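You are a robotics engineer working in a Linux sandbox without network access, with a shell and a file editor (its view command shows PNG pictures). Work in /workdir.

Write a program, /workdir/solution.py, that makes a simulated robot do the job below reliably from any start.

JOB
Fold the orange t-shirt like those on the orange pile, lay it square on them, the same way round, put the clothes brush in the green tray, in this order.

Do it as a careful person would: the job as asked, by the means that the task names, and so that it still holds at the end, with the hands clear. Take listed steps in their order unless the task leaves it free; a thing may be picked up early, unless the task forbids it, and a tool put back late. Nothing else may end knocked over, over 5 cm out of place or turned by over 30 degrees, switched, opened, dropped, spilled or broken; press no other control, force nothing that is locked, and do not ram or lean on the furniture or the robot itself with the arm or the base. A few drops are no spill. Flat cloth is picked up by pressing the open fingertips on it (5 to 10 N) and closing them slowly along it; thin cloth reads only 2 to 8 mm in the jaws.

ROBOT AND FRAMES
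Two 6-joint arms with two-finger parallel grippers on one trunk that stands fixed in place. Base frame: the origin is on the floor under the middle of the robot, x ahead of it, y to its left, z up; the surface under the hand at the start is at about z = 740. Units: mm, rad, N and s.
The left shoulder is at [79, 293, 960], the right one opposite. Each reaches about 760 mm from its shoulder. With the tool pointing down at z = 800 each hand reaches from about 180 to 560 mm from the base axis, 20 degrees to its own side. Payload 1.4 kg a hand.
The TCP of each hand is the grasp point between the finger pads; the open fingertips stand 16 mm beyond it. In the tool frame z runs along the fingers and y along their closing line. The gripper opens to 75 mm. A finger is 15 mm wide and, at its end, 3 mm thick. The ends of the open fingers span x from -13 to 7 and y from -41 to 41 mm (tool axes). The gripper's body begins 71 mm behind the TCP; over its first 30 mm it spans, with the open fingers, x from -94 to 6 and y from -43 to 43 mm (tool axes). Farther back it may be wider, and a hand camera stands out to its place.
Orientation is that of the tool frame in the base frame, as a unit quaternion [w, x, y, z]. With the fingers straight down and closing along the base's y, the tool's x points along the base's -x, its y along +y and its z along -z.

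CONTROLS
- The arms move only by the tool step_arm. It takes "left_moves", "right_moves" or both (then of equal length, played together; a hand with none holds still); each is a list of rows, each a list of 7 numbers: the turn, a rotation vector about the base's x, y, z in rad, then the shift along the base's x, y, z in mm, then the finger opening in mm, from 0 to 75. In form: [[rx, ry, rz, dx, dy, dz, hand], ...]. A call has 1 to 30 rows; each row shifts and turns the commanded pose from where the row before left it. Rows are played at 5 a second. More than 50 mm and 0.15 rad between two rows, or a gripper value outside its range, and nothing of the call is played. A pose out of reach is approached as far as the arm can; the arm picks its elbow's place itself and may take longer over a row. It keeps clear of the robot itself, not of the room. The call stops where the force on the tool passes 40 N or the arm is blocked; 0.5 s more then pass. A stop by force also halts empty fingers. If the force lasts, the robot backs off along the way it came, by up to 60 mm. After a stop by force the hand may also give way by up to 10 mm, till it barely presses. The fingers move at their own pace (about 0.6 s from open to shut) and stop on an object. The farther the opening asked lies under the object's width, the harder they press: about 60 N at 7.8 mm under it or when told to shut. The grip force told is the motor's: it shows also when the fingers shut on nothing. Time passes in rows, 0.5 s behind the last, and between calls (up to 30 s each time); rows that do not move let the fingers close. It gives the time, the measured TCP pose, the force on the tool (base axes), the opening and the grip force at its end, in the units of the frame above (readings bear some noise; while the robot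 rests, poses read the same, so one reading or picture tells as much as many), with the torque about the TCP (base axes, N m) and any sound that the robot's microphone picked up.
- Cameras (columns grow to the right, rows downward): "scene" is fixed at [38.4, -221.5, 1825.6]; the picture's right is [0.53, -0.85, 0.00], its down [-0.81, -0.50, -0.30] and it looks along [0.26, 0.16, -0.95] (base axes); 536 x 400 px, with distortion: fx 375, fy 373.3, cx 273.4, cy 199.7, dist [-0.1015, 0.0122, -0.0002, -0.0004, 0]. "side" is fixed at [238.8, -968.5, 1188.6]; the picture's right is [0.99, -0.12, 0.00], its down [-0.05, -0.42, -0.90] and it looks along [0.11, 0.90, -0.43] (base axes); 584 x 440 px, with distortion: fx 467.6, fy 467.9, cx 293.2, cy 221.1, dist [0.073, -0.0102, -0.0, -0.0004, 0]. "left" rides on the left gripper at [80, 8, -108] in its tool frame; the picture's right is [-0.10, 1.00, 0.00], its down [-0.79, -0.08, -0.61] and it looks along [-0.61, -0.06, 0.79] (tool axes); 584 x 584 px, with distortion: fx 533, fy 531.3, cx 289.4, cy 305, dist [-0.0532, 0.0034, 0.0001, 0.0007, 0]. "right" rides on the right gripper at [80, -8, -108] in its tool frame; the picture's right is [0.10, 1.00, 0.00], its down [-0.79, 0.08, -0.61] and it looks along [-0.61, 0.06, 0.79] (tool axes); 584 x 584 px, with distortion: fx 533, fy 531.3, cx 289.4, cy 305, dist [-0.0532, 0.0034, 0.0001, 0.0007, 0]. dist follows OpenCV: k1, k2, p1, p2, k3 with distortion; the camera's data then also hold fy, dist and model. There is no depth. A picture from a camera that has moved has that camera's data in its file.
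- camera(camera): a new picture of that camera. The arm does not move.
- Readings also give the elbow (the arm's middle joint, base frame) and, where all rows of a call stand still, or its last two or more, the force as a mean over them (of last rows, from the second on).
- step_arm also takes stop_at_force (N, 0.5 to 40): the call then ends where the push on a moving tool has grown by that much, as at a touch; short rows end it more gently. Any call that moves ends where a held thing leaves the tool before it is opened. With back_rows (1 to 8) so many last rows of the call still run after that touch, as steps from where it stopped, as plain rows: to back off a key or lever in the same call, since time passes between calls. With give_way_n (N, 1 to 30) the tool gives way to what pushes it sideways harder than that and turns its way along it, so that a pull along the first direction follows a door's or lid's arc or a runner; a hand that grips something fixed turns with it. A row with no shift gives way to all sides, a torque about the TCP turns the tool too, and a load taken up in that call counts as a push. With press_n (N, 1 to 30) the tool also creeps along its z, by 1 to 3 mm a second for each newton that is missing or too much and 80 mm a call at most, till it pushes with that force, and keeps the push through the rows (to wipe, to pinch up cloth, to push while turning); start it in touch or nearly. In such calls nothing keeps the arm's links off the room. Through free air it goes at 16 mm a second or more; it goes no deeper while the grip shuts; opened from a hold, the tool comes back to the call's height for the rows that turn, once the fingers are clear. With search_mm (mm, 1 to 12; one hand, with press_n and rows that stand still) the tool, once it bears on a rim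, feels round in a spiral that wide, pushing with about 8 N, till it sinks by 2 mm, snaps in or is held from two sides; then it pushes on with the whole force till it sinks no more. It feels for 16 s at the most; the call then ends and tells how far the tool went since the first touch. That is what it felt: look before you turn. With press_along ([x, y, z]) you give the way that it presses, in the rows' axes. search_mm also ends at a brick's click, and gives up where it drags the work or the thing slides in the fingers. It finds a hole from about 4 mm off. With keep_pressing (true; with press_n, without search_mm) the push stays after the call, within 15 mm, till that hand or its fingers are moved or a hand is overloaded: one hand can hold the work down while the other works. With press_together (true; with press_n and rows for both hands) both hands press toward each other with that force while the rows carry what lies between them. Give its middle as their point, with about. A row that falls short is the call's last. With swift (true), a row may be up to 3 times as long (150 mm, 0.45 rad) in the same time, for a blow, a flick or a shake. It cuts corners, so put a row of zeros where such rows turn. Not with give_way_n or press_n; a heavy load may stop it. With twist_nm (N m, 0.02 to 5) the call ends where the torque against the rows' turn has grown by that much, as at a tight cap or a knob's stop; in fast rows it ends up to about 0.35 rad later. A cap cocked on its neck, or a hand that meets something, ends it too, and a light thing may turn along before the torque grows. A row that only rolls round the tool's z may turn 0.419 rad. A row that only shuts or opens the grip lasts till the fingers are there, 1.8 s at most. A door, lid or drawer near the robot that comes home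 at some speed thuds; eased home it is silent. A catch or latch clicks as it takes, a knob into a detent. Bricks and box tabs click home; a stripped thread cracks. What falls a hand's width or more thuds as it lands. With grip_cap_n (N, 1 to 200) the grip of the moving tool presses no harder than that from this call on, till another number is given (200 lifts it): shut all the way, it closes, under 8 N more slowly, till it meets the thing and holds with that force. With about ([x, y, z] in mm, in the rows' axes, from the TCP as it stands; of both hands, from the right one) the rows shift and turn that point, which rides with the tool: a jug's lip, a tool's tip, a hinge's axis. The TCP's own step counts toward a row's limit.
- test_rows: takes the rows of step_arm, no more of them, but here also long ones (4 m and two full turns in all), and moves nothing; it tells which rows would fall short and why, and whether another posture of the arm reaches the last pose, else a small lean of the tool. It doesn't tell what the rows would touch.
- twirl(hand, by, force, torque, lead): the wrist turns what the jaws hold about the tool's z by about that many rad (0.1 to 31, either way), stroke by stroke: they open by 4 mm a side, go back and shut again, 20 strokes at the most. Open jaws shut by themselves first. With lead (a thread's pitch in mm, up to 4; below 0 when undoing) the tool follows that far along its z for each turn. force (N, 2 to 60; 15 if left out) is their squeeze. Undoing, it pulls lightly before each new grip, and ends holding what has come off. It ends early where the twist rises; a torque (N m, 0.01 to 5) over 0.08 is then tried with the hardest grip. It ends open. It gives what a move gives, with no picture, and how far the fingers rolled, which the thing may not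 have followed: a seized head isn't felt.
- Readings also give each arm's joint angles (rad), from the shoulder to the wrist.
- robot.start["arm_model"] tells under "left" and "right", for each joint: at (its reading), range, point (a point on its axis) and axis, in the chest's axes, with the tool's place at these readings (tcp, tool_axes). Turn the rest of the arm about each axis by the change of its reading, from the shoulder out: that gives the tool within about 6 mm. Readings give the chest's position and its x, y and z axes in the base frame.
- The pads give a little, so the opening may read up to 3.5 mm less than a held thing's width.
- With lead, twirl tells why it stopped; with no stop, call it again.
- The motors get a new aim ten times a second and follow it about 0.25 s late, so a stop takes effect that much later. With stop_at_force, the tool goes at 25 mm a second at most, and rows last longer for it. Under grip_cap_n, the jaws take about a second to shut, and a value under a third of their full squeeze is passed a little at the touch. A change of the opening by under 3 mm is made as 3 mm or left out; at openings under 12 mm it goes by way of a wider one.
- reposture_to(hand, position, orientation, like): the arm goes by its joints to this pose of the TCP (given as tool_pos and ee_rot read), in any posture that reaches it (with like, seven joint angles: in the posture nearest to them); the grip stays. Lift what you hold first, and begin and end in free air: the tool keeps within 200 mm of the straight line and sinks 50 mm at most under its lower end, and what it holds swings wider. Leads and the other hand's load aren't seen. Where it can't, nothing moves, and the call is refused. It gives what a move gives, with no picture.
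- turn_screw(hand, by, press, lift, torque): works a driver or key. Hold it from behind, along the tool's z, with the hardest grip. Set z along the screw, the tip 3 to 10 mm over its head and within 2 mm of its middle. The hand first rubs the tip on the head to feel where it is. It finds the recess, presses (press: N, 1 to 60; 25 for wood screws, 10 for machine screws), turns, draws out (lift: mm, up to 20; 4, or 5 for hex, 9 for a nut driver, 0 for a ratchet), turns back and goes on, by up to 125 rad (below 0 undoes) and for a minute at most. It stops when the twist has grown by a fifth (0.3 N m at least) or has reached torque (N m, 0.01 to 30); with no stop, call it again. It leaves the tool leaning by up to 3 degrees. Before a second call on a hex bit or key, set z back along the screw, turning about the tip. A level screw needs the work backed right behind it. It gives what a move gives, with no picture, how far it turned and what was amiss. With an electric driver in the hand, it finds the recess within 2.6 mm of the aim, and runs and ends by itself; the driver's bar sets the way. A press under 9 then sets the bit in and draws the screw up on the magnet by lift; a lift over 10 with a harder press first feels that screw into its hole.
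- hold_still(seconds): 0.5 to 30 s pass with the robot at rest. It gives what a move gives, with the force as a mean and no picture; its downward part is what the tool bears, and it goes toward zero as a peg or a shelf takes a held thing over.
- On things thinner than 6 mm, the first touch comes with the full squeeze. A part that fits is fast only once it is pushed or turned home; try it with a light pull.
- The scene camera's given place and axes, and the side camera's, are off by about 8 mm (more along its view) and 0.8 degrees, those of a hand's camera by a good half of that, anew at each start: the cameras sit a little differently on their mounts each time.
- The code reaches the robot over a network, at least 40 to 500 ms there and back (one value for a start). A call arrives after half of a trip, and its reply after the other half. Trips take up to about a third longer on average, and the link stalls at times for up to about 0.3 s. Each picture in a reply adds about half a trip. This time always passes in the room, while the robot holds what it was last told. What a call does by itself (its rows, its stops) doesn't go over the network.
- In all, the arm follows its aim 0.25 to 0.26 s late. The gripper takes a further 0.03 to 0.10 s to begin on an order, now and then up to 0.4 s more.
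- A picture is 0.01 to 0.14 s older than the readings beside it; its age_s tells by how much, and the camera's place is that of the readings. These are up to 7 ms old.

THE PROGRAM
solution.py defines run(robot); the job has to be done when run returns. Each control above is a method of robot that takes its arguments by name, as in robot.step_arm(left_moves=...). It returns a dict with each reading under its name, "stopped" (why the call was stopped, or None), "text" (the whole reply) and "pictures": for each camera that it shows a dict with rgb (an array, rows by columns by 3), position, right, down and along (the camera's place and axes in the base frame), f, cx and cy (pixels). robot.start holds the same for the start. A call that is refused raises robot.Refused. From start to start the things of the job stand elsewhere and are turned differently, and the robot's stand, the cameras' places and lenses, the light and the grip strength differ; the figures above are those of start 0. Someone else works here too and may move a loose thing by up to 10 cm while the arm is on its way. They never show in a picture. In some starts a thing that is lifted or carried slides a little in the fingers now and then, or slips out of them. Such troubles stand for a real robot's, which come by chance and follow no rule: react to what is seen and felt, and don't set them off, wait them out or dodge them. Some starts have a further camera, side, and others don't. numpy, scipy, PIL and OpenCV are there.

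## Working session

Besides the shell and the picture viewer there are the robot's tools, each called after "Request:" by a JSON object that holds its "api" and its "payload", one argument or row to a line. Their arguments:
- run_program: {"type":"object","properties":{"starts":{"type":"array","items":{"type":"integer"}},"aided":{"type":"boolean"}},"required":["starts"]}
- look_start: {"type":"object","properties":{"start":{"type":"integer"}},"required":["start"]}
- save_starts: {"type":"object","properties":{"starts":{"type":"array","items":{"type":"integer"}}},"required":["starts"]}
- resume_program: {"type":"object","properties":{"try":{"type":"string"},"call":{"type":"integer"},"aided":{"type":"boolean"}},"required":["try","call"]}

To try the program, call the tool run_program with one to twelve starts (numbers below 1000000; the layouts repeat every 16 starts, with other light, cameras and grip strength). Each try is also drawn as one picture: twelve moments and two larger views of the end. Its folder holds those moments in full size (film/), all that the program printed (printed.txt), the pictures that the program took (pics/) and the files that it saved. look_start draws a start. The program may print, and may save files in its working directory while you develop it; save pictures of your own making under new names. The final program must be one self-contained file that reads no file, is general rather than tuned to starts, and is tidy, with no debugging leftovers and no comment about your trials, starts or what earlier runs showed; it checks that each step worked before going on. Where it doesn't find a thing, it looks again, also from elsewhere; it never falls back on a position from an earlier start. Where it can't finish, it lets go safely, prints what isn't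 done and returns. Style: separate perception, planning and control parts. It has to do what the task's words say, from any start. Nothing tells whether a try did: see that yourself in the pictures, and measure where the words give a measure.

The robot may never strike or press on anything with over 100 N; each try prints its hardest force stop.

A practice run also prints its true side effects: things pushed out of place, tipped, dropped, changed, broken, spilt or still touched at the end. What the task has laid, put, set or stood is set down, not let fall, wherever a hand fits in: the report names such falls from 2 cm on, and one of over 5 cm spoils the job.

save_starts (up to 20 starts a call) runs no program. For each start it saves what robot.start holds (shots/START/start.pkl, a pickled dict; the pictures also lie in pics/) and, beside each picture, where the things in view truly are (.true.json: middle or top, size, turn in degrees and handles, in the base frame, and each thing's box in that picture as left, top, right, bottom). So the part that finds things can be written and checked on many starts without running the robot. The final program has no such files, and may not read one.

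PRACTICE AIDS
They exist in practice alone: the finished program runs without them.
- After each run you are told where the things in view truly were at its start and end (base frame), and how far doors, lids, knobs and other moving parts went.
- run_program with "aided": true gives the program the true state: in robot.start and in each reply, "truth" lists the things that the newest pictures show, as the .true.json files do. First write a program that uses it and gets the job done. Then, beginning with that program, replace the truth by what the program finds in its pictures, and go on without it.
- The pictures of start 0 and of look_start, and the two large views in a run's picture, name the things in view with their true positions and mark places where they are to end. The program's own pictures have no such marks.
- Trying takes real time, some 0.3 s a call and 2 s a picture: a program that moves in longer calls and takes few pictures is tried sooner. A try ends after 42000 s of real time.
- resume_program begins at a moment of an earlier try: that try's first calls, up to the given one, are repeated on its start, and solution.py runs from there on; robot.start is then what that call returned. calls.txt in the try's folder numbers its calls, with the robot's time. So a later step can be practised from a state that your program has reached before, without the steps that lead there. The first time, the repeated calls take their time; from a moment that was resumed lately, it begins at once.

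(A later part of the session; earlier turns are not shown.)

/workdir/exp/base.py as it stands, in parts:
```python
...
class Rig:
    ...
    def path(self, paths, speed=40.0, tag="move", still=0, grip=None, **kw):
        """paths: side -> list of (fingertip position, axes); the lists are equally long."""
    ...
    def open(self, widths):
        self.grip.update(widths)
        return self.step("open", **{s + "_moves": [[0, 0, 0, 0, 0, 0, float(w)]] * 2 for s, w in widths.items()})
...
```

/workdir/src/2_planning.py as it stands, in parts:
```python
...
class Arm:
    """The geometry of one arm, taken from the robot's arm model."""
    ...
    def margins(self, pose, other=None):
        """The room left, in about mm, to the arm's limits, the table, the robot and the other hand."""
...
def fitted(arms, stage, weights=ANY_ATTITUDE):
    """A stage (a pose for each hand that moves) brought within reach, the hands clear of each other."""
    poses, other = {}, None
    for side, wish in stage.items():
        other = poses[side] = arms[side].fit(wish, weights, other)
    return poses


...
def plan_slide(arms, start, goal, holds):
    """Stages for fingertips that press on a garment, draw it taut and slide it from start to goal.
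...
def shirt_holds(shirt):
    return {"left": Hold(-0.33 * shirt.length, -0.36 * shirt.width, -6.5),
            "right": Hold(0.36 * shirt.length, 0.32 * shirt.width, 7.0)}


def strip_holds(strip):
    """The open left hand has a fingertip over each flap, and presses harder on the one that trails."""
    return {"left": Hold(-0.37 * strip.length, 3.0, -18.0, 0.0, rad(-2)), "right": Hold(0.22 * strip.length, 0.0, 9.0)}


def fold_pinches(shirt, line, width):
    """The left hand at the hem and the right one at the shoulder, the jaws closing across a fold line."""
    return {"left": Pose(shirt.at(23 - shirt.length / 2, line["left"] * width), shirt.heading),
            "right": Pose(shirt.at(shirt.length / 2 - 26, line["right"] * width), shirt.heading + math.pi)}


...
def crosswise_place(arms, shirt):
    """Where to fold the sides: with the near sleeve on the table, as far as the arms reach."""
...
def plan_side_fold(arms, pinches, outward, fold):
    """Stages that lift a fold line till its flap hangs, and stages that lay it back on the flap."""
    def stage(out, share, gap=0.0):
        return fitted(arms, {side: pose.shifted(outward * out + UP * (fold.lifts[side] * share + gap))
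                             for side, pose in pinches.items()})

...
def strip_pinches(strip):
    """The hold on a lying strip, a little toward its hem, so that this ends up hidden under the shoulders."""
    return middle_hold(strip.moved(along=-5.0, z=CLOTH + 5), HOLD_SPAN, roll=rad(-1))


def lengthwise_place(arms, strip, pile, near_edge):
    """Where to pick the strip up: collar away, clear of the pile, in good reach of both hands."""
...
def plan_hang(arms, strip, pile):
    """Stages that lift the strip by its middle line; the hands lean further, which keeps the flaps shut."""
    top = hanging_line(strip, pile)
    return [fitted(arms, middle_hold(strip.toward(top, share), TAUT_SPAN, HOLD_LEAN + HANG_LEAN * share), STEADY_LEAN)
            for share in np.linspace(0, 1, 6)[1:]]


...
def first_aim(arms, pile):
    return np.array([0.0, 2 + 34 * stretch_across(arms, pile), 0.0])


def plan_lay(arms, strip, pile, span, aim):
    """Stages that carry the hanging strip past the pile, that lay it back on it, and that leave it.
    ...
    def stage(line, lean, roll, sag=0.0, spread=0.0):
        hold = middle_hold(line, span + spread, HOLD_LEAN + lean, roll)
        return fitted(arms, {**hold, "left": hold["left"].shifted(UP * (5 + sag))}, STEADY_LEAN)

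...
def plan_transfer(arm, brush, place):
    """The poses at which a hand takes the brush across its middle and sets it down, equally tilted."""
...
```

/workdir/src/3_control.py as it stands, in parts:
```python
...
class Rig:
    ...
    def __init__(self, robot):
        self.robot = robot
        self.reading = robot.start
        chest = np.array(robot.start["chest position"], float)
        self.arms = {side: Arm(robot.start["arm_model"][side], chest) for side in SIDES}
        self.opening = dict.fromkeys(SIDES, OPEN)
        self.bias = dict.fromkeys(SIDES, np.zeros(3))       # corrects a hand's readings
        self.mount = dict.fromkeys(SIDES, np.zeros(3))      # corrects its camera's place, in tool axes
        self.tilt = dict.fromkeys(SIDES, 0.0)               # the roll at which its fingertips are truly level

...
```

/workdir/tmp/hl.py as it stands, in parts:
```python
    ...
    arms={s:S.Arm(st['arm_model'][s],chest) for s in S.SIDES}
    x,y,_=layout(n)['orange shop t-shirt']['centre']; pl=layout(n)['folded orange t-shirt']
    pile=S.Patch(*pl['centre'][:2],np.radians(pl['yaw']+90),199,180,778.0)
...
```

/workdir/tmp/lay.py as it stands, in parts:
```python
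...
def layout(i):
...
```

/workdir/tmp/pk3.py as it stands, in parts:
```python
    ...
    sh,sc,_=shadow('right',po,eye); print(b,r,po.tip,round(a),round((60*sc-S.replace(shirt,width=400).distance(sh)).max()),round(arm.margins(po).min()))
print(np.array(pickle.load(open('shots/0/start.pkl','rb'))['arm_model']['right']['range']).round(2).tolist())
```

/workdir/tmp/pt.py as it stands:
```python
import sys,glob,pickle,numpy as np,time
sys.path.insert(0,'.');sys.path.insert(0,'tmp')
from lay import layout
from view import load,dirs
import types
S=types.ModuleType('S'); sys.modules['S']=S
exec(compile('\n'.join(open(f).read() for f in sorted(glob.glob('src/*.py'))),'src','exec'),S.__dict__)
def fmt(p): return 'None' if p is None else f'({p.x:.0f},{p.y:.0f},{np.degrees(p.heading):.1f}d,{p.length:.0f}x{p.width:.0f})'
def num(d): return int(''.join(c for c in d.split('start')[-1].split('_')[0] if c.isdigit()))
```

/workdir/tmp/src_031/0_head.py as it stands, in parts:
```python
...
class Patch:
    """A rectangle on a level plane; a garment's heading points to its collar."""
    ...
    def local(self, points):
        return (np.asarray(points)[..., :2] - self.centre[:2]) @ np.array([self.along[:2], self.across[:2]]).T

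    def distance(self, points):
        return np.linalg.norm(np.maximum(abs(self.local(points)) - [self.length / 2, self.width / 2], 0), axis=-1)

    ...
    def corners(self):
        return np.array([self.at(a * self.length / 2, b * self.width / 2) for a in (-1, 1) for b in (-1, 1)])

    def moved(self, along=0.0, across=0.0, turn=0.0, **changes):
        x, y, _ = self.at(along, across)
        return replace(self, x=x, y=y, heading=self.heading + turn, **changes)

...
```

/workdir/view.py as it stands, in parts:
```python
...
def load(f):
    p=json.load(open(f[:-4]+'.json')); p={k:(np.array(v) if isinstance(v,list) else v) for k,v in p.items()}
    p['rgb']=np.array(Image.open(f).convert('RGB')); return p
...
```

```bash
cd /workdir && cat > tmp/unseen.py <<'E'
import sys,pickle,itertools
sys.path.insert(0,'tmp')
from pt import *
from multiprocessing import Pool
st=pickle.load(open('shots/0/start.pkl','rb'))
chest=np.array(st['chest position'],float)
seen={tuple(int(round(v)) for v in layout(k)['orange shop t-shirt']['centre'][:2]) for k in range(16)}
def one(a):
    x,y,dx,dy,h=a
    arms={s:S.Arm(st['arm_model'][s],chest) for s in S.SIDES}
    flat=S.Patch(x+11,y,np.radians(-178),388,300); pile=S.Patch(x+dx,y+dy,np.radians(h),199,180,781.0)
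    def room(stages):
        return min(arms[s].margins(p,stage.get('left') if s=='right' else None).min() for stage in stages for s,p in stage.items())
    out={}
    goal=S.crosswise_place(arms,flat)
    out['slide']=room(S.plan_slide(arms,flat,goal,S.shirt_holds(flat)))
    sh=goal
    for i,f in enumerate(S.SIDE_FOLDS):
        sign=np.sign(f.line['left']); pin=S.fitted(arms,S.fold_pinches(sh,f.line,300),S.LEVEL_JAWS)
        lift,lay=S.plan_side_fold(arms,pin,sign*sh.across,f); out[f'fold{i}']=room([pin]+lift+lay)
        out[f'lean{i}']=np.degrees(max(abs(p.lean) for p in pin.values()))
        sh=sh.moved(across=sign*f.overrun)
    strip=S.replace(sh,width=150); g2=S.lengthwise_place(arms,strip,pile,flat.corners()[:,0].min())
    out['slide2']=room(S.plan_slide(arms,strip,g2,S.strip_holds(strip)))
    strip=g2.moved(turn=-S.SLIDE_LAG); wish=S.strip_pinches(strip); pin=S.fitted(arms,wish,S.LEVEL_JAWS)
    out['mid']=room([pin]); out['middev']=np.degrees(max(abs(pin[s].attitude-wish[s].attitude).max() for s in S.SIDES))
    out['gap']=pile.distance(np.linspace(*strip.corners()[::2],12)).min()
    out['hang']=room(S.plan_hang(arms,strip,pile))
    c,l,v=S.plan_lay(arms,strip,pile,50,S.first_aim(arms,pile)); out['lay']=room(c+l+v)
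    out['start']=pile.local((l[0]['left'].tip+l[0]['right'].tip)/2)[0]
    tray=S.Patch(x-57,y-530,0,170,84,744); near=flat.corners()[:,0].min()
    relay=S.Patch(max(near+70,330),max(0.0,pile.y+220),0.0,120,40,740.0)
    out['brushL']=min(room([{'left':p} for p in S.plan_transfer(arms['left'],S.Patch(x+bx,y+by,bh,120,38,740.0),relay)]) for bx,by,bh in ((-160,260,1.5),(-20,410,0.3),(-140,400,-1.0),(-20,300,2.4)))
    out['brushR']=room([{'right':p} for p in S.plan_transfer(arms['right'],relay,tray)])
    return a,out
jobs=[(x,y,dx,dy,h) for x in (412,462,512,562) for y in (-15,35,85,135,185) for dx,dy,h in ((-108,-360,12),(-62,-348,-8))]
with Pool(8) as P: res=P.map(one,jobs)
keys=list(res[0][1]); print(' '*14,*[f'{k:>7}' for k in keys])
for i in range(0,len(res),2):
    (a,o),(b,p)=res[i:i+2]
    print(f'{a[0]} {a[1]:4} {"seen" if a[:2] in seen else "NEW "} ',*[f'{(max if k in ("lean0","lean1","middev") else min)(o[k],p[k]):7.0f}' for k in keys])
E
time python3 tmp/unseen.py
```

```text
                 slide   fold0   lean0   fold1   lean1  slide2     mid  middev     gap    hang     lay   start  brushL  brushR
412  -15 NEW         8       8       0      39       0       8      34       0     161       8       8     142      19      40
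412   35 seen        8       8       0      37       0       8      34       0     147       8       8     152      30      40
412   85 NEW         8       8       0      15       0       8      34       0     147       8       8     152      32      40
412  135 seen        8       8       0       8       2       8      31       0     133       8       8     152      32      40
412  185 NEW         8       8       0       8       4       8       8       1     133       8       8     152      32      40
462  -15 seen        8       8       0       8       0       8      34       0     156       8       8     124      54      54
462   35 seen        8       8       0       8       2       8      34       0     129       8       8     144      54      54
462   85 seen        8       8       0       8       0       8      34       0     126       8       8     152      54      54
462  135 seen        8       8       0       8       4       8      31       0     112       8       8     152      32      54
462  185 seen        8       8       0       8       6       8       8       1     112       8       8     152      25      43
512  -15 NEW         8       8       0       8       2       8      34       0     140       8       7     105      42      25
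512   35 seen        8       8       0       8       0       8      34       0     112       8       8     126      28      45
512   85 seen        8       8       0       8       1       8      34       0     112       8       8     148      32      45
512  135 seen        8       8       0       8      11       8      22       0     100       8       8     152      32      41
512  185 NEW         8       8       0       8      21       8       8       1      98       8       8     151      27      24
562  -15 seen        8       8       0       8      14       8      19       0     174       8       5      81      38      40
562   35 NEW         8       8       0       8      17       8      24       0     145       8       8     102      26      41
562   85 seen        8       8       0       8      25       8       8       1     112       8       8     124      32      41
562  135 seen        8       8       0       8      32       8       9       0      98       8       8     143      28      37
562  185 seen        8       8       4       8      40       8       8       2      98       8       8     151      13      29
real	0m24.161s
user	0m45.174s
sys	0m0.160s
```

```bash
cd /workdir && cmp solution.py runs/037_start327/solution.py && cmp solution.py runs/036_start288/solution.py && echo "same file as tried" && grep -n "truth\|open(\|pickle\|IDS" solution.py; grep -n "^import\|^from\|^# ----\|^def run" solution.py
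```

```text
same file as tried
7:import contextlib
8:import itertools
9:import math
10:from dataclasses import dataclass, replace
11:from functools import cached_property, partial
13:import cv2
14:import numpy as np
15:from scipy import ndimage
16:from scipy.optimize import least_squares
17:from scipy.spatial.distance import cdist
18:from scipy.spatial.transform import Rotation
91:# ---------------------------------------------------------------------------- perception
435:# ---------------------------------------------------------------------------- planning
842:# ---------------------------------------------------------------------------- control
992:# ---------------------------------------------------------------------------- the job
1291:def run(robot):
```

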